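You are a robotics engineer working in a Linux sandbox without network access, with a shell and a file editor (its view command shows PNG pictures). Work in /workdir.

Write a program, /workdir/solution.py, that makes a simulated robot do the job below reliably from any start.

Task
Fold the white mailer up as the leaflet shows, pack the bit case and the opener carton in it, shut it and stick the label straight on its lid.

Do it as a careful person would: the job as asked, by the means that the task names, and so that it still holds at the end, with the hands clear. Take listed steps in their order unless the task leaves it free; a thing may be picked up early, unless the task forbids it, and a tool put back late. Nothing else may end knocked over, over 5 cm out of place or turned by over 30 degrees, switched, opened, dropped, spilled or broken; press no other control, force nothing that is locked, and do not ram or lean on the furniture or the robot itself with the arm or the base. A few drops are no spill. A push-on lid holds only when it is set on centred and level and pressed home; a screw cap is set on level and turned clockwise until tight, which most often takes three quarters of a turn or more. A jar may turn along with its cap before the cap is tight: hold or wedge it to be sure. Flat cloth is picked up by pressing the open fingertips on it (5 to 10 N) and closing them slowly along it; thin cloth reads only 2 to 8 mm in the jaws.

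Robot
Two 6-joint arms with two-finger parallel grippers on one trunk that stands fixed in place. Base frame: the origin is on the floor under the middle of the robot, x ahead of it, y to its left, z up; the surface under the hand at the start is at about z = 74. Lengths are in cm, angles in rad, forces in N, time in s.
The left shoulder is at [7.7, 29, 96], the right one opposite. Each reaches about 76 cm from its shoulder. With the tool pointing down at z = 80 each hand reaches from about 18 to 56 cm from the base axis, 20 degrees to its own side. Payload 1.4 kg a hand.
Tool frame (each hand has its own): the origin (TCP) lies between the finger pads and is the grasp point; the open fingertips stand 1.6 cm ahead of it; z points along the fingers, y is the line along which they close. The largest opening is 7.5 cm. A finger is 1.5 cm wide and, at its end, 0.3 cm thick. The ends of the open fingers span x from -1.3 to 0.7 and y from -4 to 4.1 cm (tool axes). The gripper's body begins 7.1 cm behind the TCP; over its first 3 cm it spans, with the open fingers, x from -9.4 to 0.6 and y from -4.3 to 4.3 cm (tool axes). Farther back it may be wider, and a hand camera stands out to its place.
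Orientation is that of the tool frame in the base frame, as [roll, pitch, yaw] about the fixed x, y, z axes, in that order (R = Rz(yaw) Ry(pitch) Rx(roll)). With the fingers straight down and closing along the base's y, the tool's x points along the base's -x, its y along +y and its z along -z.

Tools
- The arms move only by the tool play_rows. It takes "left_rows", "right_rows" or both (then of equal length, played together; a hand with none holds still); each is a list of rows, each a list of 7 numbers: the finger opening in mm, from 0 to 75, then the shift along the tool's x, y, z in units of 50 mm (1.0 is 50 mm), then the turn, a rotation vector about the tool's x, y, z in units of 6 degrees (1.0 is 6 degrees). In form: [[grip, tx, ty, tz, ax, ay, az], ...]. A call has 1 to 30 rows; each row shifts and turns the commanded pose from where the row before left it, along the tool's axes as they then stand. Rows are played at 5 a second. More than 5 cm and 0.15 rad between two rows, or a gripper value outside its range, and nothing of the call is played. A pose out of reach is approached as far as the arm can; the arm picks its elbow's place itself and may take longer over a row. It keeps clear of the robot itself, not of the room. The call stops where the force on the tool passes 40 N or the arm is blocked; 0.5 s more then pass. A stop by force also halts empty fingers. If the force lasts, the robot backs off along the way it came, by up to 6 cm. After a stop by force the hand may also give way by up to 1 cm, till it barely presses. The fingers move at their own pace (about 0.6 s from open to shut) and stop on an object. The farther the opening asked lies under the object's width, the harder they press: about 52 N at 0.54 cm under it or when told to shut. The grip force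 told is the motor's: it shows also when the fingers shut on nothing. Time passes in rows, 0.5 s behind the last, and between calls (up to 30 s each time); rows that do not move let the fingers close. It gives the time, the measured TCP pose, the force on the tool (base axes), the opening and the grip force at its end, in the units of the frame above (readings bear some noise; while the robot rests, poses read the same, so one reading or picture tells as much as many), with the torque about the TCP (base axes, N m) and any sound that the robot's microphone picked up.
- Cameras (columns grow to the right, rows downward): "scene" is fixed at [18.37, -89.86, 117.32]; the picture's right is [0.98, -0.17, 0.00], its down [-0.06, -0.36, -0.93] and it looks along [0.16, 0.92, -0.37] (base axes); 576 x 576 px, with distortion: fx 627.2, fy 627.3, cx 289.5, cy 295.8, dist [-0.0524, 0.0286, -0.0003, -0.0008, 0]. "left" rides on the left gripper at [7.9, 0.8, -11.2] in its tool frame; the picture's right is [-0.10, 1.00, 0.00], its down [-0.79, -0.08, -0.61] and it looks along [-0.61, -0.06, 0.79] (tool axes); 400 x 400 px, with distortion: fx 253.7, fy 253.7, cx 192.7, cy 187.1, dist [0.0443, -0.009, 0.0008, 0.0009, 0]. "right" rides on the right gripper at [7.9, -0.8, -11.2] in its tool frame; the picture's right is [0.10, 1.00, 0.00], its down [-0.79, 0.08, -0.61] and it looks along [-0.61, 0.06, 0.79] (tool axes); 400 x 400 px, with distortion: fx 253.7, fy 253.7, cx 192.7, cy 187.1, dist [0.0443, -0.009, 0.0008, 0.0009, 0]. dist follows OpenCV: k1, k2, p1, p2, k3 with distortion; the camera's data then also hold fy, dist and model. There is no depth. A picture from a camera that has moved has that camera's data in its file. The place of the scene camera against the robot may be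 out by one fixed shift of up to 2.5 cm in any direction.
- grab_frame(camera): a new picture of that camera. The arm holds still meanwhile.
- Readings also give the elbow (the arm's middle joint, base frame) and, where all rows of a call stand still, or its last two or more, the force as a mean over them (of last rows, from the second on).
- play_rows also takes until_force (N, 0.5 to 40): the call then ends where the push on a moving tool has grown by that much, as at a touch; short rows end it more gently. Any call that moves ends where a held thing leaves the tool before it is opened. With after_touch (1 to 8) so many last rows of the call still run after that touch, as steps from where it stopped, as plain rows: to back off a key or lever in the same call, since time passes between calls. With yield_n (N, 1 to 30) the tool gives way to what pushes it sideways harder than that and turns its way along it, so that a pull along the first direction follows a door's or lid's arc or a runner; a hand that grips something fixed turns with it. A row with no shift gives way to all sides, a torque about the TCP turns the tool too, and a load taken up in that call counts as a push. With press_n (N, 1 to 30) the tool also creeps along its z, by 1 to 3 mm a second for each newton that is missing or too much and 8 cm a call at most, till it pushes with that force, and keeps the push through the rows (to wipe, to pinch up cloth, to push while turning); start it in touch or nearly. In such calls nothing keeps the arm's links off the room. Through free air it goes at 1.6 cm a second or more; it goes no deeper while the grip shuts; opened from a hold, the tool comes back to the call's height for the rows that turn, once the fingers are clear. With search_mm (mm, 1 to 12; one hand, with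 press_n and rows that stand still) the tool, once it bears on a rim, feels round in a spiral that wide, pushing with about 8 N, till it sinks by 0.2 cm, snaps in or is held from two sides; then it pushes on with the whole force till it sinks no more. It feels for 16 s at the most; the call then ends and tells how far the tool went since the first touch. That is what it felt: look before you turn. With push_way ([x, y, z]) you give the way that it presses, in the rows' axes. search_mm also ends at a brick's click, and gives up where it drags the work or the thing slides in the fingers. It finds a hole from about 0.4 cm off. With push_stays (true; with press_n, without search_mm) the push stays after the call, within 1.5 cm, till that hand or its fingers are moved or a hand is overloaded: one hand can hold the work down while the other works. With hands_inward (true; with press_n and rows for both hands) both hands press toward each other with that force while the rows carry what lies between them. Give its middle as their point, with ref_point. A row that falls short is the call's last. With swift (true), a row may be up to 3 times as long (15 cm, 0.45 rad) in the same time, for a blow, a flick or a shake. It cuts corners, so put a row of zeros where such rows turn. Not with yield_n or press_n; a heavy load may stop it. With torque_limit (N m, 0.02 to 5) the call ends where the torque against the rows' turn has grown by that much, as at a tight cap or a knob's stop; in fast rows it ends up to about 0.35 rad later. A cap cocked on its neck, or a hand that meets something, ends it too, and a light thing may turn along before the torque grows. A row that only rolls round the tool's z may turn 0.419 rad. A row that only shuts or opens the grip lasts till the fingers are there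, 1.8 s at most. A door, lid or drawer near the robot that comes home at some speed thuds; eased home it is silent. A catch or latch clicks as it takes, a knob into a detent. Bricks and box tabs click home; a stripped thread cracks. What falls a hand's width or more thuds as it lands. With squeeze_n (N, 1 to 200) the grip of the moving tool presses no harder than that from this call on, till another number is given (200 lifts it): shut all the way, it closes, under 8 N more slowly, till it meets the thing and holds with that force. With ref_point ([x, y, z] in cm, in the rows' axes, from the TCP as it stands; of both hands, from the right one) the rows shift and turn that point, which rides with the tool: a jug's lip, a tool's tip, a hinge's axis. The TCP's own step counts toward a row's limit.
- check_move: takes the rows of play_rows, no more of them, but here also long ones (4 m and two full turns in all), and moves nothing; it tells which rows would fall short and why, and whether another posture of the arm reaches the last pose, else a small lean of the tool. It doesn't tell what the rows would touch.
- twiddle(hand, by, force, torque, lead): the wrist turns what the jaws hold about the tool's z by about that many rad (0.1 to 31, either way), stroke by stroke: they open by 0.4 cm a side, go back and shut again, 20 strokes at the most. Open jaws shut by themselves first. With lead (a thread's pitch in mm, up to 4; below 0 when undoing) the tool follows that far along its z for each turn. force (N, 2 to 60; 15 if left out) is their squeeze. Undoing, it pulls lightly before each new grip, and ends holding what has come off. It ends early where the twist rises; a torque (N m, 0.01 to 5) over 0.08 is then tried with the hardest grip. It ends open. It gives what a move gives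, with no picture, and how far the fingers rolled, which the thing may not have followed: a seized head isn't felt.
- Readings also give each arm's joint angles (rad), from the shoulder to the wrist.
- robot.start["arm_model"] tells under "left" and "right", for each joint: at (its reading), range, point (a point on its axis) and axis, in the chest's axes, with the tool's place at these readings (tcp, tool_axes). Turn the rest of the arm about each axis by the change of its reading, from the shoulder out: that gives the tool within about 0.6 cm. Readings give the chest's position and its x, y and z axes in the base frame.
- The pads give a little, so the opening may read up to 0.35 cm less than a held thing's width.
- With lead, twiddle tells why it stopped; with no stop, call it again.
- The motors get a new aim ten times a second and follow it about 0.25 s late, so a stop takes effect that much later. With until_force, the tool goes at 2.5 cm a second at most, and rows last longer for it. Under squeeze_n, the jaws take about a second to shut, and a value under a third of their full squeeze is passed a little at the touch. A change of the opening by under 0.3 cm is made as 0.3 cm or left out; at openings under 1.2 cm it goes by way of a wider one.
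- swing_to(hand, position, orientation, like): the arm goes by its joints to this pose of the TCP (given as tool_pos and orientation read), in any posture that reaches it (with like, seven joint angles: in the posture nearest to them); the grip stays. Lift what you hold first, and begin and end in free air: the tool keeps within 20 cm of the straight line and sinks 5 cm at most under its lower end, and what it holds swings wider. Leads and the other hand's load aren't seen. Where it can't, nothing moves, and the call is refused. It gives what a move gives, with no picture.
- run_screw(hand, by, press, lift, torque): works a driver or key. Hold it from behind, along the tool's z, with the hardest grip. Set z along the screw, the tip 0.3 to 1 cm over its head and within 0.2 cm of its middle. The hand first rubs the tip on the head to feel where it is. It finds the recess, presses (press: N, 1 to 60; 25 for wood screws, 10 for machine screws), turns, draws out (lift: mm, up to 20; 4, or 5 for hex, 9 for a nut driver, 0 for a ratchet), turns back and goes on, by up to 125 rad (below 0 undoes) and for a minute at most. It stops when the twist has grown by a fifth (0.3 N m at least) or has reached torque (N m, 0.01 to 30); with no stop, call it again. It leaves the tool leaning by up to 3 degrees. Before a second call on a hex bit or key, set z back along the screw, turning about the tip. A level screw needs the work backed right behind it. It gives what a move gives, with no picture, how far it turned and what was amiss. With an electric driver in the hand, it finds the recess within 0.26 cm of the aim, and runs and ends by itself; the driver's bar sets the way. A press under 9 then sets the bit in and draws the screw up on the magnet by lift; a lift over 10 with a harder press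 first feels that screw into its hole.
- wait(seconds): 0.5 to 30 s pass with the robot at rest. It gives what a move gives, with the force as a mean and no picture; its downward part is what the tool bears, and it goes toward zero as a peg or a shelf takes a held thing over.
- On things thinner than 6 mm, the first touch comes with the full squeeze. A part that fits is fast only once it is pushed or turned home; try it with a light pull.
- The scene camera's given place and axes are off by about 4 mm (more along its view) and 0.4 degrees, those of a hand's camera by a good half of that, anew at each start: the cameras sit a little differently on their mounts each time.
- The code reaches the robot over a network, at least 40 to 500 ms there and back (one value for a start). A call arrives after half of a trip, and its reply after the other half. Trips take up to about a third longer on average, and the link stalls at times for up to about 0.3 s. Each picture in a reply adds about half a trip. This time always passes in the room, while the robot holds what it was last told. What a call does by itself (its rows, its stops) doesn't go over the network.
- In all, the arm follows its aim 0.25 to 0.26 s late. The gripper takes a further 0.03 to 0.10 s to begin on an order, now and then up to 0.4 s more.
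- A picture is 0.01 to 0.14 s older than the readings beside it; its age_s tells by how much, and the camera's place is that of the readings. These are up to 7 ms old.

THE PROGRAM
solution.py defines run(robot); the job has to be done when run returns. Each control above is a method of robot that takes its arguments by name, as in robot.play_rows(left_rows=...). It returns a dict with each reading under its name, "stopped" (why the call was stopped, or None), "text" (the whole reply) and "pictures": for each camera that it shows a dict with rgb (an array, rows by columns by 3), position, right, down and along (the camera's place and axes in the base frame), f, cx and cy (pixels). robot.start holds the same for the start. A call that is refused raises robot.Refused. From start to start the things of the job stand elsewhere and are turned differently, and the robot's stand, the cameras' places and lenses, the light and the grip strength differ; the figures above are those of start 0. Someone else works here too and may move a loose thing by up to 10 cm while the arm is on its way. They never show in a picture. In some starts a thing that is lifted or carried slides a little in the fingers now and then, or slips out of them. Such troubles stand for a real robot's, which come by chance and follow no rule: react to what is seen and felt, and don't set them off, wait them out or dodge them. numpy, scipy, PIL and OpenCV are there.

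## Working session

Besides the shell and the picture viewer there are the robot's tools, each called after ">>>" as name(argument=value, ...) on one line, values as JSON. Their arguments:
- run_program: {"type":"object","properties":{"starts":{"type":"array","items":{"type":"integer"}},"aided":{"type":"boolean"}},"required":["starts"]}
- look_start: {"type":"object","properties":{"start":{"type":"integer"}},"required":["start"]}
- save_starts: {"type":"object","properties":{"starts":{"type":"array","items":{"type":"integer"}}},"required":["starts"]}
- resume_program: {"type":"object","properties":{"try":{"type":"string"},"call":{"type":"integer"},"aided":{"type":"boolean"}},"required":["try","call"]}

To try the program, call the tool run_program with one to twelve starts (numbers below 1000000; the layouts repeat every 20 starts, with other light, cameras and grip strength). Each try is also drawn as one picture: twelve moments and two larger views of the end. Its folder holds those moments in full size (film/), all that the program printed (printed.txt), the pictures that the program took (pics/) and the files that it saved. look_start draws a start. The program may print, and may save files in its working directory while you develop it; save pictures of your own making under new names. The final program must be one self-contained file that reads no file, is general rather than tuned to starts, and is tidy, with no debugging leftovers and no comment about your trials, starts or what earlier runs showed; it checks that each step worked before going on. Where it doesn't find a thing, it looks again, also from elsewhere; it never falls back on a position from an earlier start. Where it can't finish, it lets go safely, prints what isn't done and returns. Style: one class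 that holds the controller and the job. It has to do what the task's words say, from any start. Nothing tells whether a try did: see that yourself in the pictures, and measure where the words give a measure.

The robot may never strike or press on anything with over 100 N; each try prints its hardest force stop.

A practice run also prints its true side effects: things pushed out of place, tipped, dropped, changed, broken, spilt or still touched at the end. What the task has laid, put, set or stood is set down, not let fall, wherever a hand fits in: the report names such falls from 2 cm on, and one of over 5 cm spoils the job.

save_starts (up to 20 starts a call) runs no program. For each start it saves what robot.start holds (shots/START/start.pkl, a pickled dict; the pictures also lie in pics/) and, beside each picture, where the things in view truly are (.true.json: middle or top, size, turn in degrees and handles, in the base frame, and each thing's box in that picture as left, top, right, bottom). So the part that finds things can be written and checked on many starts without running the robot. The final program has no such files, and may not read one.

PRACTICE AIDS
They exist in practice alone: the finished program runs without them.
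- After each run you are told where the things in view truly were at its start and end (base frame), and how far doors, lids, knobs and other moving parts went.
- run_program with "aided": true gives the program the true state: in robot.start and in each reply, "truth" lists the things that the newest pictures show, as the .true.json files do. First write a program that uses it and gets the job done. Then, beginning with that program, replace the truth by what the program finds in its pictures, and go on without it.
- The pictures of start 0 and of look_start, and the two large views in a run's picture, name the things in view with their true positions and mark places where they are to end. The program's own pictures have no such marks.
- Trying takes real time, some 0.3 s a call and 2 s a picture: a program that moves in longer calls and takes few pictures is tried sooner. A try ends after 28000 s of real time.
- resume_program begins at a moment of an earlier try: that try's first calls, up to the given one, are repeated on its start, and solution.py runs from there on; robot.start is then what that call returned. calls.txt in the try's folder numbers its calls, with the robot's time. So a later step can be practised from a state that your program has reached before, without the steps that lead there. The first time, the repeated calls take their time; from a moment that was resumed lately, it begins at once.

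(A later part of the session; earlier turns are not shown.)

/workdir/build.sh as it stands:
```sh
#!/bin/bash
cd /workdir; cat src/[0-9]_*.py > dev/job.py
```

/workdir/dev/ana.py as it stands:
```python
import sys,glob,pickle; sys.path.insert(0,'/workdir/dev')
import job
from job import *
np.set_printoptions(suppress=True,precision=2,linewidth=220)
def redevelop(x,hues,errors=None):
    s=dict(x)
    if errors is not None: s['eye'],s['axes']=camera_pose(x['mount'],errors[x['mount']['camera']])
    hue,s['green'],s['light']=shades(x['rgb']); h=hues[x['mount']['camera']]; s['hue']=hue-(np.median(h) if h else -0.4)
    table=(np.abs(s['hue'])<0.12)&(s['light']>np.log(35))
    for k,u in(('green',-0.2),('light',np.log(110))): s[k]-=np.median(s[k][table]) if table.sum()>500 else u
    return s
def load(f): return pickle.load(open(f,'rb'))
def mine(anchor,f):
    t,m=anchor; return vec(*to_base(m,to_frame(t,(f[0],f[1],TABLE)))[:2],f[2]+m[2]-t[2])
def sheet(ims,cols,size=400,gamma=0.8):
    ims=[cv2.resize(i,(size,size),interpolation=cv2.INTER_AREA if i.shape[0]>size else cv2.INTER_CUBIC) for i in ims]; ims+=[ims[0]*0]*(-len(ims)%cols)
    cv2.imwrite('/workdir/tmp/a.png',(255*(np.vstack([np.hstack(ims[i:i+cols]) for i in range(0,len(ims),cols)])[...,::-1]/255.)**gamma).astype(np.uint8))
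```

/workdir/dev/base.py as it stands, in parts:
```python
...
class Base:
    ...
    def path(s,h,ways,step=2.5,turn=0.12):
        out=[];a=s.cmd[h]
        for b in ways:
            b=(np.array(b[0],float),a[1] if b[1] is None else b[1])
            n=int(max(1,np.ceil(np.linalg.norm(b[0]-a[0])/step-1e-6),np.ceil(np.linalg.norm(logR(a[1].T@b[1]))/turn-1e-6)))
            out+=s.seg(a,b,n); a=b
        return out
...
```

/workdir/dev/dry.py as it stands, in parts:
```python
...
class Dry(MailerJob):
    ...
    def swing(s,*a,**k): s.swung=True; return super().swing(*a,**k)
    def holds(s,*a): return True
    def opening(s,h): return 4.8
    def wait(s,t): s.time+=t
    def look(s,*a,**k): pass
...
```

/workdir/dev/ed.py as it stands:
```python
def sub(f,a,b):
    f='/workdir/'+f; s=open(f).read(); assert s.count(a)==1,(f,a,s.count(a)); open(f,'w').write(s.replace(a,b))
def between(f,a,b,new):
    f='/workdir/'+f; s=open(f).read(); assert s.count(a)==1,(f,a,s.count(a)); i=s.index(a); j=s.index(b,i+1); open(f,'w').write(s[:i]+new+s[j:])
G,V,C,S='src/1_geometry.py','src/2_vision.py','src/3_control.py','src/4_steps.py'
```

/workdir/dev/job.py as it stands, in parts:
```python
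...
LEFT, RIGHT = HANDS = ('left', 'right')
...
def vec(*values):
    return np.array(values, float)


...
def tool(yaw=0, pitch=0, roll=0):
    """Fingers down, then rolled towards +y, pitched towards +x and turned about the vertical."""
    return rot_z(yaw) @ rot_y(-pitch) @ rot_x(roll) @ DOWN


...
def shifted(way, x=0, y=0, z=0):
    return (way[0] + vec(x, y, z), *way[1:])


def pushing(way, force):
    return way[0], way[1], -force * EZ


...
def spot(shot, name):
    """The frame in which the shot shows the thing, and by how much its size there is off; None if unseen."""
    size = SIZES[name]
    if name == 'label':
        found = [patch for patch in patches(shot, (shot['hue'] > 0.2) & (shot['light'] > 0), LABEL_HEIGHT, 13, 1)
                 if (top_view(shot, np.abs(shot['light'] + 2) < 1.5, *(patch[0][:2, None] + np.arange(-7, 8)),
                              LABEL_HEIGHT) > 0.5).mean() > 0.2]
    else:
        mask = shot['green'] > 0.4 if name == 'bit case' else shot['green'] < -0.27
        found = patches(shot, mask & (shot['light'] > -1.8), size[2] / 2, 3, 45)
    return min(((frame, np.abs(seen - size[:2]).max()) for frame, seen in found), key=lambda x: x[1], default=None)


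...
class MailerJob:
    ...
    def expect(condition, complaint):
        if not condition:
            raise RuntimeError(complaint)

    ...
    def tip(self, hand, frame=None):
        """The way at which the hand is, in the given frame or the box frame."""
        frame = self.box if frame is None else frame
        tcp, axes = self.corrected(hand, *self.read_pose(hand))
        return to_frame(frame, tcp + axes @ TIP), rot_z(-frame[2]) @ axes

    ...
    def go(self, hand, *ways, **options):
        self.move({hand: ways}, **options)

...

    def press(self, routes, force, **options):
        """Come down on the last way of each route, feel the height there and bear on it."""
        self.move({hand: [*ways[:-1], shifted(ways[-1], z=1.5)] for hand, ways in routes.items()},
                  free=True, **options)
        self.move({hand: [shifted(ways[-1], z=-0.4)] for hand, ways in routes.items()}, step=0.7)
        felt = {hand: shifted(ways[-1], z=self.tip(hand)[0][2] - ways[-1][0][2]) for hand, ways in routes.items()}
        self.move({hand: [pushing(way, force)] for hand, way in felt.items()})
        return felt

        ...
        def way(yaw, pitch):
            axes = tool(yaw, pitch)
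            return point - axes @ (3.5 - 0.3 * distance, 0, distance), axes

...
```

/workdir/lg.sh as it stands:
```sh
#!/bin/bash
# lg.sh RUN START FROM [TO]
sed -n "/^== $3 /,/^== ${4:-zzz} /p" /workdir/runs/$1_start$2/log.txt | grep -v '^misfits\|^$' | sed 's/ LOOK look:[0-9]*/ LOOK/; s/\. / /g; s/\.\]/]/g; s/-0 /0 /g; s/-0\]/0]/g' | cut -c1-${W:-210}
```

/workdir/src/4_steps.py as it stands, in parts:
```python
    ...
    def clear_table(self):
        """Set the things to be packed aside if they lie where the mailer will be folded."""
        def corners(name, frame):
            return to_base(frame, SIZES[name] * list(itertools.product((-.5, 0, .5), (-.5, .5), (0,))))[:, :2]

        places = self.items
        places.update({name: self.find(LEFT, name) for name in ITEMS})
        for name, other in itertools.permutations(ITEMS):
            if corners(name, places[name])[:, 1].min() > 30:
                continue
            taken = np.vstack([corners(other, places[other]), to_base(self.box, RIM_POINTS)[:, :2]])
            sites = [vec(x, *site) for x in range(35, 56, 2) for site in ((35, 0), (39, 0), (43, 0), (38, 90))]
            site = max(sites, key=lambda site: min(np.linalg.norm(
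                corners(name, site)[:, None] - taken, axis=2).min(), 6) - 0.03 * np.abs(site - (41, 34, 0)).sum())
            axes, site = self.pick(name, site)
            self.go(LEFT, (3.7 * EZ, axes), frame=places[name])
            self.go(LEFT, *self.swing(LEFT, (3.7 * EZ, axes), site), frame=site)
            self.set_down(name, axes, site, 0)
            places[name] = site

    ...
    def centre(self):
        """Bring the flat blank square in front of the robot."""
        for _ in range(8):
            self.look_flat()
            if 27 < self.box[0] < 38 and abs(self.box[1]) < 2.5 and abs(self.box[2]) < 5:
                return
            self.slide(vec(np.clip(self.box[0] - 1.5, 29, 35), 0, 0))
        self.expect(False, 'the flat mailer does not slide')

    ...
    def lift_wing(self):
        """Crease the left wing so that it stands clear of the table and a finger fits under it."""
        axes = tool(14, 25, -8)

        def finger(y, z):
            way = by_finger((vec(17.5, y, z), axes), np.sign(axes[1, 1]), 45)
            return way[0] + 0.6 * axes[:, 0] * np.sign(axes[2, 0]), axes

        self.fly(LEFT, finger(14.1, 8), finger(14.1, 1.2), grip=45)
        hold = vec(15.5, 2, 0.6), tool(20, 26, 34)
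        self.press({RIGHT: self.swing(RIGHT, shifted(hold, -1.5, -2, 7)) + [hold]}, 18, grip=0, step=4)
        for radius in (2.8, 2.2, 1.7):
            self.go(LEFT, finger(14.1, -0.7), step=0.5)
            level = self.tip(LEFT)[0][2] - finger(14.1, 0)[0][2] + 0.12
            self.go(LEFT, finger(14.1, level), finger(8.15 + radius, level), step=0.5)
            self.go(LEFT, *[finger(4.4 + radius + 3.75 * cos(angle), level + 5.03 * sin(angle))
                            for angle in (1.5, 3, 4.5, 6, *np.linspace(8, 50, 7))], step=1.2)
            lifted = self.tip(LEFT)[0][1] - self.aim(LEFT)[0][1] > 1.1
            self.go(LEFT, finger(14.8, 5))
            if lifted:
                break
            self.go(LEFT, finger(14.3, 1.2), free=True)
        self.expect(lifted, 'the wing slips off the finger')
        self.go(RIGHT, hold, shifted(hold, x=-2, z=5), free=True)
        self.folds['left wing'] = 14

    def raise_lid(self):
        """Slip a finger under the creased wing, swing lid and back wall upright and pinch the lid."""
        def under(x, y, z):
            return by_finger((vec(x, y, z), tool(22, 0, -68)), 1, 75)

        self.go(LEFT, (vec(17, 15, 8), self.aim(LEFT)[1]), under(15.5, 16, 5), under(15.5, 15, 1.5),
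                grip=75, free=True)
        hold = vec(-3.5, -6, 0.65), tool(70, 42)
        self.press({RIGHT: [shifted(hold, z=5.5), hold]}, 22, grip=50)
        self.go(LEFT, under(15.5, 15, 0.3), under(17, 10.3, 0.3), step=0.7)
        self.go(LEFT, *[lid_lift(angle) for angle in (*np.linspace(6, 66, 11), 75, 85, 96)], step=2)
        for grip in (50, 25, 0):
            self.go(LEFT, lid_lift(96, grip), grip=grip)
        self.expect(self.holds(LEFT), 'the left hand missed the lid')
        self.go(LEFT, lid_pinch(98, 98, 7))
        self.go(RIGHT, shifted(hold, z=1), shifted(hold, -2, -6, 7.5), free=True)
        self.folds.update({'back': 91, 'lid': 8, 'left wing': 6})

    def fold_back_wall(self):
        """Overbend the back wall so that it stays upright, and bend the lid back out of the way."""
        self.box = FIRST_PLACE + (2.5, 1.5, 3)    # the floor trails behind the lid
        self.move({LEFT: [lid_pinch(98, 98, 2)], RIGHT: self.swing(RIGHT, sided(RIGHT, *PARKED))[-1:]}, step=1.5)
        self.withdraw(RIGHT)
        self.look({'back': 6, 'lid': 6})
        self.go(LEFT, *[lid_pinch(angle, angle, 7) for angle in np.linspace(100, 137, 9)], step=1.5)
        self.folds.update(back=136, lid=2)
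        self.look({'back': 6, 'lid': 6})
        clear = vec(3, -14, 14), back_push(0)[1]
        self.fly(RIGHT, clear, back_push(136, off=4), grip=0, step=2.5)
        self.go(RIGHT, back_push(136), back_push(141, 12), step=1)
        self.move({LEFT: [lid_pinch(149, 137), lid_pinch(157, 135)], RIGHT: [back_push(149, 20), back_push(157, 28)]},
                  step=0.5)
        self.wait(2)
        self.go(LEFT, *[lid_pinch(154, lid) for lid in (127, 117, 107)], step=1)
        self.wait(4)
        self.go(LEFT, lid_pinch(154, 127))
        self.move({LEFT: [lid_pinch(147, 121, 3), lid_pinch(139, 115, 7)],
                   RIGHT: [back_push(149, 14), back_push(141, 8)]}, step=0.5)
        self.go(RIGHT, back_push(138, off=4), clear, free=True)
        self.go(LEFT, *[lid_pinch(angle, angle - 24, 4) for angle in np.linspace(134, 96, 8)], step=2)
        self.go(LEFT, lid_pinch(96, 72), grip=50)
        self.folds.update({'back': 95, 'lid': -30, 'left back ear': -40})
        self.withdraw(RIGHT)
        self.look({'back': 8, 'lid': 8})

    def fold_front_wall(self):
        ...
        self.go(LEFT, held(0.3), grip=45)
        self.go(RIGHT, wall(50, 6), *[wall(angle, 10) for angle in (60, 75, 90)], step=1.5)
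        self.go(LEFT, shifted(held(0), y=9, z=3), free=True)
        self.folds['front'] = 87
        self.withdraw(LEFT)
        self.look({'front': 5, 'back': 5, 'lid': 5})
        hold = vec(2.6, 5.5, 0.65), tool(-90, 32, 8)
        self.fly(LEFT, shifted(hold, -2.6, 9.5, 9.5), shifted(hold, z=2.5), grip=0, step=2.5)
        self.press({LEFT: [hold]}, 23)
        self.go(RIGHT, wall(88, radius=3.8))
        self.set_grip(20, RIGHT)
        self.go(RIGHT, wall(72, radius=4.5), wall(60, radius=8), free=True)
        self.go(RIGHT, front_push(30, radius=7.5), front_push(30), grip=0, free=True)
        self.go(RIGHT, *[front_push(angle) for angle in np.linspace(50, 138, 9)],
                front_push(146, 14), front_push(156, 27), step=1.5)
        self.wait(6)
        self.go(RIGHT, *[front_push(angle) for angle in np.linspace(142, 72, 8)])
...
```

```bash
cd /workdir; ./lg.sh 102 1 lid | head -8; grep FLAT runs/102_start*/log.txt; ./lg.sh 102 8 lid | head -9;  ./lg.sh 102 19 back | head -175 | cut -c1-190
```

```text
== lid call 116
117 [142] raise_lid:1096 L[16.1 13.9 4.8] e[0.1 0.2 -0.1] F[0 1 2] o7.5 
118 [145] raise_lid:1099 R[-3.7 -6 2.3] e[-0.2 0 0.1] F[0 1 3] o4.99 
119 [146] raise_lid:1099 R[-3.3 -5.6 0.5] e[0.2 0.4 0.3] F[-1 -2 7] o4.99 | box[ 0.2  0.4 0 ]
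120 [147] raise_lid:1099 R[-3.3 -5.7 0.5] e[0 0 0] F[0 1 6] o4.99  !! out of reach right hand out of reach, approached as far as the arm can: row 3 (row 3: the arm would meet the robot's body; short by 0.7 cm a
cent call last):
  File "/workdir/dev/dbg.py", line 113, in run_stages
    j.stage=name; j.save(name); f()
runs/102_start1/log.txt:FLAT [ 26.   -3.9 -25.9] 
runs/102_start1/log.txt:FLAT [ 27.1   0.4 -16.3] | box[ 0.1  0.1 -0.4]
runs/102_start1/log.txt:FLAT [27.9  0.2 -9.2] | box[ 0.1  0.1 -0.5]
runs/102_start1/log.txt:FLAT [28.2  0.1 -6.9] | box[ 0.   0.1 -0.6]
runs/102_start1/log.txt:FLAT [28.6  0.1 -4.2] | box[ 0.1  0.  -0.3]
runs/102_start19/log.txt:FLAT [ 40.6 -11.4  31.1] 
runs/102_start19/log.txt:FLAT [35.4 -0.9  2.5] | box[-0.1 -0.   0.3]
runs/102_start8/log.txt:FLAT [ 32.5 -19.2  -7.1] 
runs/102_start8/log.txt:FLAT [31.2 -2.8 -6.1] | box[0.  0.1 0.1]
runs/102_start8/log.txt:FLAT [30.3 -0.7 -3.6] | box[0.  0.1 0.1]
== lid call 108
109 [200] raise_lid:1096 L[16 13.7 5 ] e[-0.1 0 0 ] F[-3 0 2] o7.45 
110 [203] raise_lid:1099 R[-3.6 -6 2.2] e[-0.1 0 0.1] F[1 1 1] o5.05 
111 [205] raise_lid:1099 R[-3.4 -5.7 0.6] e[0.1 0.3 0.3] F[-2 -3 8] o5.05 | box[0.2 0.3 0 ]
112 [207] raise_lid:1099 R[-3.6 -6.2 0.3] e[-0.1 -0.2 -0.2] F[2 2 10] o5.05 | box[0.2 0.1 0.4]
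113 [210] raise_lid:1100 L[17.5 9.1 3.8] e[-0.1 0.1 0 ] F[-1 1 1] o7.45 | Lwing 18
114 [216] raise_lid:1101 L[3.3 7.3 12.4] e[0 0 0] F[-4 0 0] o7.45 | back 54 lid 3 box[-8  -2.1 21.4] !! stopped in row 28 (right hand): the force on the tool passed its limit at 40 N (the readings are from afte
     ~^^
  File "/workdir/dev/job.py", line 1101, in raise_lid
== back call 103
104 [156] fold_back_wall:1112 L[3.3 5.7 13 ] e[-0.4 -0.8 0.4] F[-3 -2 6] o0.22 R[-2.8 -35.8 18.3] e[0.2 0.2 0.3] F[-4 3 -1] o4.97 | back 86 lid 11 Lfe 2 Lwing 1 Louter 3 box[-2.2 -3  -2.3]t4
105 [157] fold_back_wall:1113 R[-1 -21 15.1] e[0 0 0.1] F[1 0 1] o7.45 | box[-2.1 -2.9 -2.3]t4
108 LOOK [40   1.3  8.7] {'back': 86, 'lid': 11, 'Lfe': 2, 'Louter': 3}
109 [161] fold_back_wall:1115 L[-3.7 6.2 8.9] e[0.1 -0.3 0.2] F[1 0 6] o0.22 | back 135 lid 3 Louter 0 box[ 0.4 -1.4 -1.1]
112 LOOK [40.5 0   7.5] {'back': 135, 'lid': 3, 'Lwing': 2}
113 [164] fold_back_wall:1119 R[4.6 -2.5 6.7] e[0.2 0 0.1] F[-8 -3 -1] o0.0 | box[0 0 0]
114 [166] fold_back_wall:1120 R[1.5 -2.6 3.4] e[-0.2 -0.1 -0.4] F[6 0 13] o0.0 | back 140 lid -2 Lbe -6 Rbe -6
115 [168] fold_back_wall:1121 L[-4.3 6.6 7.9] e[0.5 0.1 0.9] F[-16 18 12] o0.22 R[0.9 -3.7 1.9] e[0.1 -1.2 -0.7] F[3 -5 32] o0.0 | back 148 lid -9 Lbe -22 Rbe -22 box[ 0.5 -1.1 -0.7]
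116 [171] fold_back_wall:1123 | back 155 lid -18 Lbe -47 Rbe -47
117 [173] fold_back_wall:1124 L[-2.2 6.6 8.5] e[-0.1 0.1 -0.3] F[-3 2 -3] o0.22 | back 162 lid -54 Lbe -74 Rbe -74 box[ 0.3 -1   0 ]
118 [177] fold_back_wall:1125 | Lbe -76 Rbe -76
119 [179] fold_back_wall:1126 L[-4.2 6.7 7.4] e[-0.2 0.2 -0.4] F[-2 1 4] o0.22 | lid -37 Lbe -79 Rbe -79
120 [180] fold_back_wall:1127 L[-2.5 6.7 9.1] e[-0.5 0.2 -0.8] F[-1 -2 0] o0.22 R[1 -3 2.9] e[-0.7 -0.5 -0.9] F[4 1 0] o0.0 | back 153 lid -39 Lbe -57 Rbe -57
121 [183] fold_back_wall:1129 R[3 -13.8 13.7] e[0 0.2 -0.3] F[8 2 1] o0.0 | Lbe -53 Rbe -53
122 [185] fold_back_wall:1130 L[6.5 6.5 12.2] e[-0.2 0 -0.1] F[-6 2 4] o0.22 | back 108 lid -37 Lbe -43 Rbe -43 box[ 0.7 -1.2  0 ]
123 [187] fold_back_wall:1131 L[6.6 6.5 12.2] e[-0.1 0 -0.1] F[-3 -1 -1] o5.0 | back 94 lid -29 Lwing 8
124 [188] fold_back_wall:1133 R[-0.9 -21.1 14.9] e[0.1 -0.1 -0.1] F[5 0 0] o7.51 
127 LOOK [41.4 -1.1  7.5] {'back': 94, 'lid': -29, 'Lbe': -43, 'Lwing': 8, 'Rbe': -43}
== front call 127
128 [190] fold_front_wall:1150 L[7.2 6.5 12.2] e[0.2 0 -0.1] F[-6 1 0] o5.0 | box[0 0 0]
129 [191] fold_front_wall:1151 L[7 6.5 12.3] e[0 0 0] F[4 0 4] o0.22 | lid -25 Lwing 5
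130 [194] fold_front_wall:1152 R[-9.9 -5 3.7] e[-0.1 0 0.1] F[0 1 2] o7.51 
131 [196] fold_front_wall:1153 L[7.1 6.5 19 ] e[0.1 0 0 ] F[-7 2 -3] o0.22 | back 82 box[ 0.6 -0.1 -0.6]t15
132 [197] fold_front_wall:1154 R[-6.6 -5 3.7] e[0.1 0 0.1] F[-3 0 0] o7.51 | box[ 0.7 -0.1 -0.4]t15
133 [199] fold_front_wall:1155 L[7.3 6.4 13.2] e[0.3 -0.1 0.1] F[0 0 1] o0.22 | back 103 lid -28 box[ 0.9 -0.1 -0.4]t5
134 [200] fold_front_wall:1157 R[-7.1 -5 3.1] e[-0.1 0 -0.1] F[-1 0 3] o5.0 | back 107 box[ 1.1 -0.2  0 ]t7
135 [201] fold_front_wall:1157 R[-7.6 -5.1 2.7] e[-0.1 -0.1 -0.1] F[-1 1 2] o2.5 | back 110 lid -29 box[ 1.5 -0.2  0 ]t9
136 [203] fold_front_wall:1157 R[-7.2 -4.6 3.2] e[0.6 0.4 0.8] F[0 0 4] o0.25 | front 40 back 100 lid -26 box[1.2 0.4 0 ]t2
137 [204] fold_front_wall:1159 L[7.2 6.6 12.6] e[0.2 0.1 0 ] F[-1 0 1] o4.46 | back 94 Lwing 7 box[1.2 0.4 0.5]t3
138 [207] fold_front_wall:1160 R[-4.5 -4.9 3.9] e[0.9 0.1 0.4] F[-3 -2 23] o0.25 | front 86 back 92
139 [208] fold_front_wall:1161 L[7 15.4 15 ] e[0 -0.1 -0.3] F[4 -1 -1] o4.46 
140 [211] fold_front_wall:1163 L[-0.9 21 15 ] e[0.1 0 0 ] F[4 0 1] o7.47 
143 LOOK [42.6 -0.6  8 ] {'front': 86, 'back': 93, 'lid': -26, 'Lbe': -43, 'Lwing': 7, 'Rbe': -43}
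144 [214] fold_front_wall:1166 L[2.6 5.5 3.2] e[0 0 0.1] F[-3 3 1] o0.0 | box[0 0 0]
145 [215] fold_front_wall:1167 L[2.8 5.5 2.3] e[0.2 0 0.1] F[-2 0 2] o0.0 
146 [216] fold_front_wall:1167 L[2.7 5.5 0.5] e[0.1 0 0.2] F[-1 0 6] o0.0 
147 [218] fold_front_wall:1167 L[2.2 5.9 -0.1] e[-0.4 0.4 -0.6] F[-4 3 26] o0.0 | back 91
148 [219] fold_front_wall:1168 R[-5.5 -4.9 4.1] e[0.1 0.1 0.2] F[-5 -2 4] o0.25 
149 [220] fold_front_wall:1169 R[-5.8 -5 3.9] e[-0.3 0 0 ] F[-4 -1 1] o1.96 | front 76
150 [222] fold_front_wall:1170 R[-9.5 -5 6.9] e[-0.1 0 -0.1] F[2 1 -1] o1.96 | front 50
151 [223] fold_front_wall:1171 R[-10 -5.5 2.2] e[0 0 0] F[-2 -1 3] o0.0 
152 [227] fold_front_wall:1172 R[-2.2 -5.9 2 ] e[-1.2 -0.4 -0.6] F[-8 0 28] o0.0 | front 147 Lfe -25 Rfe -25
153 [234] fold_front_wall:1174 | front 158 Lfe -68 Rfe -68
154 [237] fold_front_wall:1175 R[-7.3 -5.5 4.7] e[0.1 0 0 ] F[2 1 1] o0.0 | front 92 Lfe -37 Rfe -37
155 [239] fold_front_wall:1177 R[-5 -4.5 8.7] e[0.1 0 0.1] F[-5 -1 0] o0.0 
156 [240] fold_front_wall:1178 R[-4.9 -4.5 8.8] e[0.2 0 0.1] F[-4 -1 0] o3.49 
157 [242] fold_front_wall:1179 R[-5.2 -4.5 3.5] e[0 0 0.2] F[1 -1 2] o3.49 
158 [243] fold_front_wall:1180 R[-5.1 -4.5 3.4] e[0.2 0 0.1] F[4 1 3] o0.23 
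159 [244] fold_front_wall:1181 R[-5.2 -4.6 3.3] e[0.1 -0.1 0 ] F[2 1 14] o0.23 
160 [247] fold_front_wall:1182 L[0.7 15.5 12.5] e[0.1 0 -0.1] F[5 -3 -1] o0.0 
161 [248] fold_front_wall:1183 R[-5.2 -4.6 3.2] e[0.1 -0.1 -0.1] F[-1 -1 18] o0.23 
== left call 161
162 [249] fold_side:1252 L[-1.1 20.9 14.9] e[-0.1 -0.1 -0.1] F[2 -2 0] o7.45 
165 LOOK [42.7 -0.6  8 ] {'front': 92, 'back': 90, 'lid': -26, 'Lfe': -37, 'Lbe': -43, 'Lwing': 7, 'Rfe': -37, 'Rbe': -43}
166 [254] fold_ears:1200 L[10.9 11.8 2.3] e[0.1 0.2 0.1] F[-3 0 2] o0.0 
167 [258] fold_ears:1202 L[3.4 5.9 2.3] e[-0.3 0 -0.1] F[-4 2 2] o0.0 | back 81 Lbe 149
168 [262] fold_ears:1203 
169 [265] fold_ears:1204 L[2.9 15.4 5.3] e[0 0 -0.1] F[2 -1 -4] o0.0 | Lbe 86
170 [270] fold_ears:1206 L[-10 10.3 2.2] e[-0.2 0 0.1] F[-1 3 2] o0.0 
171 [275] fold_ears:1208 L[-2.9 6.2 2.1] e[0.5 0.2 0 ] F[-2 2 2] o0.0 | Lfe 142
172 [280] fold_ears:1209 
173 [283] fold_ears:1210 L[-2.6 15.5 6.1] e[0.1 0 0 ] F[2 -1 -2] o0.0 | Lfe 82
174 [284] fold_side:1255 L[-1.1 21 14.8] e[-0.1 0 -0.2] F[0 -1 -1] o7.51 
177 LOOK [42.7 -0.6  8 ] {'front': 92, 'back': 81, 'lid': -26, 'Lfe': 82, 'Lbe': 86, 'Lwing': 7, 'Rfe': -37, 'Rbe': -43}
178 [289] raise_flap:1222 L[-1.4 25 1.2] e[0.1 0.2 0.2] F[-3 0 1] o0.0 
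179 [291] raise_flap:1224 R[-7.2 -4.4 6.2] e[-0.3 0.1 -0.2] F[0 1 -4] o0.23 | front 62 Rfe -29 box[-0.4 -0.4 -1.1]t3
180 [293] raise_flap:1225 L[-1.4 20.8 0.8] e[0.1 0.2 -0.1] F[4 2 -3] o0.0 | Louter 2 box[-0.3 -0.7 -1.5]t4
181 [296] raise_flap:1226 R[-5.3 -4.5 3.2] e[0.1 0 -0.1] F[-1 -3 16] o0.23 | front 90 Louter 5 Ltop 5 Linner 5 box[ 0.4 -0.2 -1.5]
182 [296] raise_flap:1227 L[-1.4 20.4 1.5] e[0.1 0.3 -0.3] F[4 5 -1] o0.0 | Louter 7 Ltop 8 Linner 8
185 LOOK [43.1 -0.7  6.4] {'front': 90, 'back': 81, 'lid': -26, 'Lfe': 82, 'Lbe': 86, 'Lwing': 7, 'Louter': 7, 'Ltop': 8, 'Linner': 8, 'Rfe': -28, 'Rbe': -43}
186 [300] raise_flap:1230 L[-1.4 13.7 8.6] e[0.1 0.4 -0.1] F[1 1 -3] o0.0 | Lfe 87 Louter 56 Ltop 16 box[0 0 0]
187 [301] roll_flap:1235 L[-0.5 15.4 8.1] e[-0.1 0.1 0.1] F[-5 2 1] o6.5 | Louter 68 Ltop 13 Linner 4
188 [304] roll_flap:1236 L[-0.2 7.6 6.2] e[0.2 0.3 0.2] F[-3 4 4] o6.5 | Lfe 90 Lbe 90 Louter 90 Ltop 68 Linner 20
189 [305] roll_flap:1241 L[-0.6 6.9 5.5] e[0.4 0 0.4] F[-3 3 2] o5.98 | Ltop 72 Linner 28
190 [306] roll_flap:1241 L[-0.5 6.7 4.5] e[0.5 -0.4 0.5] F[-2 3 3] o5.09 | Ltop 76 Linner 41
191 [308] roll_flap:1241 L[-0.6 7 3.7] e[0.4 -0.5 0.4] F[-1 3 2] o4.61 | back 83 Ltop 81 Linner 50
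192 [309] roll_flap:1241 L[-0.6 7.5 3 ] e[0.4 -0.4 0.4] F[-3 4 2] o3.82 | Ltop 85 Linner 62
193 [310] roll_flap:1241 L[-0.5 8 2.7] e[0.5 -0.3 0.3] F[0 -1 0] o3.13 | Ltop 86 Linner 70
194 [311] roll_flap:1242 L[-0.6 8.7 2.7] e[0.4 0.1 0.3] F[-2 3 4] o0.95 | Ltop 68 Linner 112
195 [313] roll_flap:1243 L[-0.5 8.8 2.8] e[0.5 -0.2 0.4] F[-2 2 2] o0.85 | Ltop 62 Linner 117
196 [315] roll_flap:1244 L[-0.6 8.7 2.8] e[0.4 -0.3 0.4] F[1 -1 3] o0.86 
197 [317] roll_flap:1245 L[-0.6 8.9 1.7] e[0.4 -0.1 0.3] F[-4 0 21] o0.94 | Ltop 80 Linner 100 heard: click, click
198 [318] roll_flap:1246 L[-0.9 9.1 2.4] e[0.1 0.1 0 ] F[0 1 -3] o3.53 
199 [319] roll_flap:1247 L[-1 9.1 10.4] e[0 0.1 -0.1] F[2 -2 -2] o3.53 
200 [322] fold_side:1259 L[-1 21 15] e[0 0 0] F[-1 -2 -2] o7.51 
203 LOOK [43.1 -0.7  6.4] {'front': 90, 'back': 84, 'lid': -26, 'Lfe': 90, 'Lbe': 89, 'Lwing': 7, 'Louter': 90, 'Ltop': 79, 'Linner': 100, 'Rfe': -28, 'Rbe': -43}
== swap call 203
204 [326] take_by_side:1263 L[-1.2 9 8.1] e[-0.2 0 0.1] F[-3 4 0] o3.49 
205 [327] take_by_side:1264 L[-0.9 8.9 3.2] e[0.1 -0.1 0.2] F[-2 1 2] o3.49 
206 [328] take_by_side:1265 L[-1 8.8 3.1] e[0 -0.2 0.1] F[-3 1 1] o0.86 
207 [330] change_holder:1275 R[-5.5 -4.6 3.2] e[-0.1 -0.1 -0.2] F[0 0 -2] o3.04 
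208 [332] change_holder:1276 R[-7.9 -15.8 13.9] e[0.1 0.2 -0.1] F[2 1 -1] o3.04 
209 [333] shift_box:1269 L[-1.1 9.1 3.4] e[-0.1 0.1 -0.2] F[0 -1 -2] o0.86 | box[-0.2  0.2  0 ]t1
210 [337] shift_box:1271 L[-1.1 9 3 ] e[-0.1 0 0 ] F[-10 0 21] o0.86 | box[0.2 0.2 0.6]
== right call 210
211 [338] fold_side:1252 R[-0.9 -21.1 15.1] e[0.1 -0.1 0.1] F[-5 -2 0] o7.47 
214 LOOK [38.2 16.7  0.6] {'front': 90, 'back': 84, 'lid': -26, 'Lfe': 90, 'Lbe': 90, 'Lwing': 7, 'Louter': 90, 'Ltop': 80, 'Linner': 101, 'Rfe': -28, 'Rbe': -43}
215 [343] fold_ears:1200 R[10.8 -11.6 2.5] e[0 0 0.3] F[-1 0 1] o0.0 | box[0 0 0]
216 [346] fold_ears:1202 R[3.3 -6 2.3] e[-0.3 0 -0.1] F[-3 -2 3] o0.0 | Rbe 147
217 [351] fold_ears:1203 
218 [354] fold_ears:1204 R[3 -15.3 5.2] e[0.1 0.1 -0.2] F[2 2 -3] o0.0 | Rbe 85
219 [359] fold_ears:1206 R[-10.1 -10.4 2.1] e[-0.2 -0.1 0 ] F[-1 -3 2] o0.0 
220 [364] fold_ears:1208 R[-2.9 -6 2.1] e[0.4 -0.1 0 ] F[-3 -4 1] o0.0 | Rfe 142
221 [368] fold_ears:1209 
222 [371] fold_ears:1210 R[-2.4 -15.4 6 ] e[0.2 0 -0.1] F[3 2 -2] o0.0 | Rfe 82
223 [373] fold_side:1255 R[-1.1 -21 14.9] e[-0.1 0 -0.1] F[-1 1 -3] o7.49 
226 LOOK [38.2 16.7  0.2] {'front': 90, 'back': 84, 'lid': -26, 'Lfe': 90, 'Lbe': 90, 'Lwing': 7, 'Louter': 90, 'Ltop': 80, 'Linner': 101, 'Rfe': 82, 'Rbe': 85}
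227 [377] raise_flap:1222 R[-1.4 -24.9 1.1] e[0.1 -0.1 0.1] F[0 0 3] o0.0 
228 [379] raise_flap:1224 L[-1.2 9 6.4] e[-0.2 0 -0.1] F[1 0 -2] o0.86 | box[-0.2  0.2 0 ]t1
229 [381] raise_flap:1225 R[-1.6 -20.6 1.1] e[-0.1 0 0.2] F[-3 0 2] o0.0 | box[-0.2  0.2 0 ]t1
230 [383] raise_flap:1226 L[-1.1 8.9 2.9] e[-0.1 -0.1 -0.1] F[-9 1 22] o0.86 | Router 8 Rtop 4 Rinner 4 box[ 0   0  -0.7]
231 [384] raise_flap:1227 R[-1.5 -20.4 1.4] e[0 -0.3 -0.4] F[0 -5 -2] o0.0 | Rtop 7 Rinner 6
234 LOOK [38.2 16.7 -0.5] {'front': 90, 'back': 84, 'lid': -26, 'Lfe': 90, 'Lbe': 90, 'Lwing': 7, 'Louter': 90, 'Ltop': 80, 'Linner': 101, 'Rfe': 82, 'Rbe': 85, 'Router': 8, 'Rtop': 7, 'Rinn
235 [387] raise_flap:1230 R[-1.4 -13.7 8.5] e[0.1 -0.4 -0.2] F[0 -3 -1] o0.0 | Rfe 86 Router 53 Rtop 18
236 [389] roll_flap:1235 R[-0.6 -15.4 8.1] e[-0.2 -0.1 0 ] F[-3 -2 0] o6.5 | Router 66 Rtop 15
237 [391] roll_flap:1236 R[-0.3 -7.5 6.1] e[0 -0.2 0.2] F[-1 -2 2] o6.5 | Rfe 90 Rbe 90 Router 90 Rtop 75 Rinner 10
238 [392] roll_flap:1241 R[-0.8 -6.8 5.4] e[0.2 0.1 0.3] F[-2 -6 2] o5.99 | Rtop 87
239 [394] roll_flap:1241 R[-0.8 -6.7 4.4] e[0.2 0.4 0.5] F[-3 -5 3] o5.09 | Rtop 91 Rinner 24
240 [395] roll_flap:1241 R[-0.7 -6.9 3.8] e[0.3 0.6 0.5] F[-2 -3 3] o4.61 | Rinner 36
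241 [396] roll_flap:1241 R[-0.7 -7.4 3.1] e[0.3 0.5 0.5] F[-2 -5 3] o3.82 | Rinner 52
242 [397] roll_flap:1241 R[-0.6 -7.9 2.7] e[0.4 0.4 0.3] F[1 2 0] o3.13 | Router 89 Rinner 64
243 [399] roll_flap:1242 R[-0.6 -8.4 2.9] e[0.4 0.2 0.5] F[1 -1 5] o0.92 | front 88 Router 90 Rtop 73 Rinner 107 box[0.2 0.2 0 ]t1
244 [400] roll_flap:1243 R[-0.6 -8.7 2.7] e[0.4 0.3 0.3] F[-2 -3 0] o0.86 | Rtop 69 Rinner 111 box[ 0.1  0  -0.7]
245 [402] roll_flap:1244 R[-0.6 -8.7 2.8] e[0.4 0.3 0.4] F[2 4 2] o0.9 
246 [404] roll_flap:1245 R[-0.6 -8.8 1.8] e[0.4 0.2 0.4] F[-3 -1 22] o0.94 | Rtop 82 Rinner 99 heard: click, click
247 [405] roll_flap:1246 R[-1.1 -9 2.3] e[-0.1 0 -0.1] F[0 -1 -2] o3.53 
248 [406] roll_flap:1247 R[-1 -9.1 10.4] e[0 -0.1 -0.1] F[1 1 -2] o3.53 
249 [410] fold_side:1259 R[-0.9 -20.9 15.1] e[0.1 0.1 0.1] F[3 2 0] o7.51 | back 84
252 LOOK [38.3 16.7 -1.2] {'front': 88, 'back': 84, 'lid': -26, 'Lfe': 90, 'Lbe': 90, 'Lwing': 7, 'Louter': 90, 'Ltop': 79, 'Linner': 101, 'Rfe': 90, 'Rbe': 89, 'Router': 90, 'Rtop': 81, 'Ri
== tuck call 252
253 [412] crease_tuck:1285 R[-2.8 -36.1 18.1] e[0.2 -0.1 0.1] F[1 0 0] o7.51 
254 [414] crease_tuck:1286 R[-3.4 -49.9 18.1] e[-0.1 -0.1 0.1] F[-4 2 -2] o7.51 
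255 [415] shift_box:1269 L[-1 9 3.6] e[0 0 0] F[-1 -1 -4] o0.86 | box[-0.1  0.2 -0.4]t1
256 [418] shift_box:1271 L[-0.9 9 2.9] e[0.1 0 -0.1] F[-5 2 15] o0.86 
257 [420] crease_tuck:1288 R[-1.1 -20.9 15.1] e[-0.1 0.1 0.1] F[-2 -1 0] o7.51 | box[ 0.1  0.2 -0.5]
260 LOOK [37.1  3.2 -0.5] {'front': 88, 'back': 84, 'lid': -26, 'Lfe': 90, 'Lbe': 90, 'Lwing': 7, 'Louter': 90, 'Ltop': 79, 'Linner': 101, 'Rfe': 90, 'Rbe': 89, 'Router': 90, 'Rtop': 81, 'Ri
261 [423] crease_tuck:1291 R[11.5 -11 17.8] e[0.1 0 0.3] F[-1 0 3] o7.51 | box[0 0 0]
262 [425] crease_tuck:1292 R[11.3 -3.6 17.6] e[-0.1 -0.1 0 ] F[-6 -2 -1] o7.51 
263 [426] crease_tuck:1293 R[11.1 -3.4 17.6] e[-0.4 0.1 0.1] F[-6 -3 1] o0.22 | lid -23 tuck 27
264 [429] crease_tuck:1294 R[11.1 -3.4 14.8] e[0 0.1 -0.1] F[-1 -3 4] o0.22 | lid -37 tuck 108
265 [433] crease_tuck:1295 
266 [435] crease_tuck:1296 R[10.5 -3.5 17.2] e[0.2 0 0 ] F[-4 -2 1] o0.22 | lid -25 tuck 62
267 [436] crease_tuck:1297 R[10.5 -3.5 17.2] e[0.1 0 0 ] F[-2 0 0] o3.01 
268 [438] crease_tuck:1298 R[9 -12 19.5] e[0.1 0 -0.2] F[4 2 0] o3.01 
269 [440] crease_tuck:1300 R[-1 -20.9 14.9] e[0 0.1 -0.1] F[5 0 0] o7.51 
270 [442] shift_box:1269 L[-1 9.2 3.5] e[0 0.2 -0.1] F[-1 0 -3] o0.86 | box[-0.3  0.3 -0.4]t1
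271 [444] shift_box:1271 L[-1.1 9.1 3 ] e[-0.1 0.1 0 ] F[-1 0 18] o0.86 | box[ 0.1  0.3 -0.1]
272 [445] crease_tuck:1302 L[-0.8 9 3.2] e[0.2 0 0.2] F[2 -1 0] o0.86 
273 [446] crease_tuck:1303 L[-0.9 9 3.1] e[0.1 0 0.1] F[1 0 1] o3.46 | Ltop 78
274 [448] crease_tuck:1304 L[-1 8.9 10.9] e[0 -0.1 -0.1] F[1 0 -2] o3.46 
== case call 274
275 [451] pack:1307 L[-1 21 15.1] e[0 0 0.1] F[-3 -2 0] o7.45 
278 LOOK [39.1  9.2  6.8] {'front': 88, 'back': 84, 'lid': -25, 'tuck': 61, 'Lfe': 90, 'Lbe': 89, 'Lwing': 7, 'Louter': 90, 'Ltop': 78, 'Linner': 101, 'Rfe': 90, 'Rbe': 89, 'Router': 90, 'Rt
279 [453] pack:1309 R[-3.1 -36.2 18 ] e[-0.1 -0.2 0 ] F[-5 2 -1] o7.51 | box[0 0 0]
280 [455] find:975 L[7 23.1 11.7] e[0 -0.1 0.1] F[-6 2 0] o7.45 
found bit case [40.9 34.8  0 ] error [-0.24, -0.33] -0.5 pictures 1
282 [458] pick:999 L[4.6 25.2 6 ] e[-0.2 0 0 ] F[4 0 -2] o7.45 
284 [460] pick:1002 L[4.8 25.2 0.8] e[0 0 0.1] F[-1 0 2] o7.45 
285 [463] pick:1003 L[4.9 25 0.8] e[0.1 -0.1 0.1] F[0 -1 0] o4.77 
286 [464] pack:1311 L[4.8 25.1 10.4] e[0 -0.1 -0.1] F[-2 0 -1] o4.77 
287 [470] pack:1313 L[0.4 -0.2 10.1] e[0.1 -0.2 0.1] F[-2 1 -1] o4.77 
288 [472] set_down:1009 L[0.5 -0.1 1 ] e[0.2 -0.1 0.2] F[-1 1 3] o4.77 | lid -28
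289 [473] set_down:1011 L[0.4 -0.1 1 ] e[0.1 -0.1 0.2] F[1 -2 1] o5.78 
290 [474] set_down:1012 L[0.4 0 9.9] e[0.1 0 -0.1] F[0 0 -2] o5.78 | tuck 59
291 [476] pack:1315 L[-0.9 18.1 10.6] e[0.1 0.1 0.1] F[1 -1 0] o5.78 
== carton call 291
292 [478] pack:1307 L[-0.9 21.1 15 ] e[0.1 0.1 0 ] F[2 0 1] o7.47 
295 LOOK [39.1  9.2  6.9] {'front': 88, 'back': 84, 'lid': -28, 'tuck': 59, 'Lfe': 90, 'Lbe': 89, 'Lwing': 7, 'Louter': 90, 'Ltop': 78, 'Linner': 101, 'Rfe': 90, 'Rbe': 89, 'Router': 90, 'Rt
296 [480] pack:1309 R[-3 -36.1 18 ] e[0 -0.1 0 ] F[-2 -1 0] o7.51 
297 [483] find:975 L[16.7 31.9 11.7] e[0 -0.2 0.1] F[-7 -1 0] o7.47 
299 [485] find:975 L[16.5 32.3 11.6] e[0 0 0] F[-2 -1 -1] o7.47 
301 [487] find:975 L[16.5 32.3 11.6] e[0 0 0] F[-1 0 0] o7.47 
303 [488] find:975 L[16.5 32.2 11.6] e[0 0.1 0 ] F[2 0 0] o7.47 
305 [491] find:975 L[1 24.9 21.5] e[0.1 0 -0.1] F[4 1 1] o7.47 
```

```bash
cd /workdir/tmp; cat > v.py <<'E'
import sys; sys.path.insert(0,'/workdir/dev')
from ana import *
d=load(sorted(glob.glob('/workdir/runs/102_start19/find_*.pkl'))[-1]); ims=[]
for i,x in enumerate(d['shots'][:8]):
    s=redevelop(x,d['hues']); m=(s['green']<-0.27)&(s['light']>-1.8); print(i,spot(s,'opener carton'))
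    if i in(0,4,5): ims+=[x['rgb'],np.dstack([m*255]*3).astype(np.uint8)]
sheet(ims,6,220,1)
E
python3 v.py
```

```text
0 (array([54.87, 43.26,  0.59]), np.float64(1.202354431152342))
1 (array([54.9, 43.2,  0. ]), np.float64(1.0999999999999996))
2 (array([54.9, 43.1,  0. ]), np.float64(1.0999999999999996))
3 (array([54.95, 43.  ,  0.  ]), np.float64(1.1999999999999993))
4 (array([55.3, 43.2,  0. ]), np.float64(1.6999999999999993))
5 (array([54.89, 43.23,  0.94]), np.float64(1.150596618652342))
6 (array([55.1, 43.2,  0. ]), np.float64(1.299999999999999))
7 (array([54.95, 43.1 ,  0.  ]), np.float64(1.1999999999999993))
```

View /workdir/tmp/a.png

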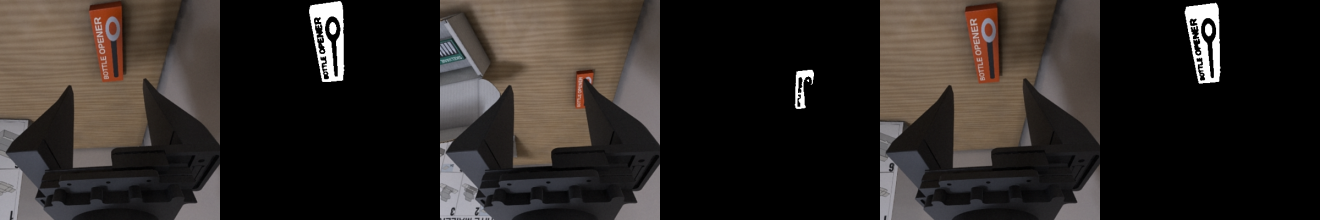

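```bash
cd /workdir/dev; python3 - <<'E'
from ed import *
between(V,"    return min(((frame, np.abs(seen - size[:2]).max())","\n\n\n# ----",'''    return min(((frame, max(*(size[:2] - seen), *(seen - size[:2]) / (1 + size[2]))) for frame, seen in found),
               key=lambda choice: choice[1], default=None)''')
sub(S,"((35, 0), (39, 0), (43, 0), (38, 90))","((35, 0), (39, 0), (43.5, 0), (38, 90))")
sub(S,"axis=2).min(), 6) - 0.03","axis=2).min(), 3.8) - 0.03")
sub(S,"hold = vec(-3.5, -6, 0.65), tool(70, 42)","hold = vec(-3, -5.5, 0.65), tool(78, 41)")
sub(S,"if 27 < self.box[0] < 38","if 29.5 < self.box[0] < 38")
sub(S,"np.clip(self.box[0] - 1.5, 29, 35)","np.clip(self.box[0] - 1.5, 31, 35)")
between(C,"    def press(self, routes","    def wait(",'''    def press(self, hand, ways, force, **options):
        """Come down on the last of the ways, feel the height there and bear on it."""
        *approach, way = ways
        self.go(hand, *approach, shifted(way, z=1.5), free=True, **options)
        self.go(hand, shifted(way, z=-0.4), step=0.7)
        felt = shifted(way, z=self.tip(hand)[0][2] - way[0][2])
        self.go(hand, pushing(felt, force))
        missing = force - self.reading[f'{hand}_contact_force'][2]
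        if missing > 6:
            self.go(hand, pushing(felt, force + min(missing, 12) - 3))

''')
sub(S,"self.press({RIGHT: self.swing(RIGHT, shifted(hold, -1.5, -2, 7)) + [hold]}, 18","self.press(RIGHT, self.swing(RIGHT, shifted(hold, -1.5, -2, 7)) + [hold], 18")
sub(S,"self.press({RIGHT: [shifted(hold, z=5.5), hold]}, 22","self.press(RIGHT, [shifted(hold, z=5.5), hold], 22")
sub(S,"self.press({LEFT: [hold]}, 23)","self.press(LEFT, [hold], 23)")
sub(S,"FIRST_PLACE + (2.5, 1.5, 3) ","FIRST_PLACE + (1.2, 3, 3) ")
sub('dev/dry.py',"    def holds(s,*a): return True\n","    def holds(s,*a): return True\n    def expect(s,*a): pass\n")
E
cd ..; ./build.sh; cd tmp; python3 ../dev/dry.py "range(20)" back
```

```text
time 196 calls 87 {'prepare': 49, 'clear': 120, 'centre': 53, 'survey': 74, 'wing': 125, 'lid': 89, 'back': 91}
('prepare', 'reach') 6 7.6@5[l61:0/8j4] 7.7@8[r61:0/8j4] 7.8@15[l61:0/8j4] 8.2@4[l61:0/8j4] 9.0@14[r61:0/8j4]
('centre', 'reach') 1 1.8@19[r56:11/12j4]
('back', 'reach') 20 -43.5@0[r1122:10/11j4] -43.5@1[r1122:10/11j4] -43.5@2[r1122:10/11j4] -43.5@3[r1122:10/11j4] -43.5@4[r1122:10/11j4]
```

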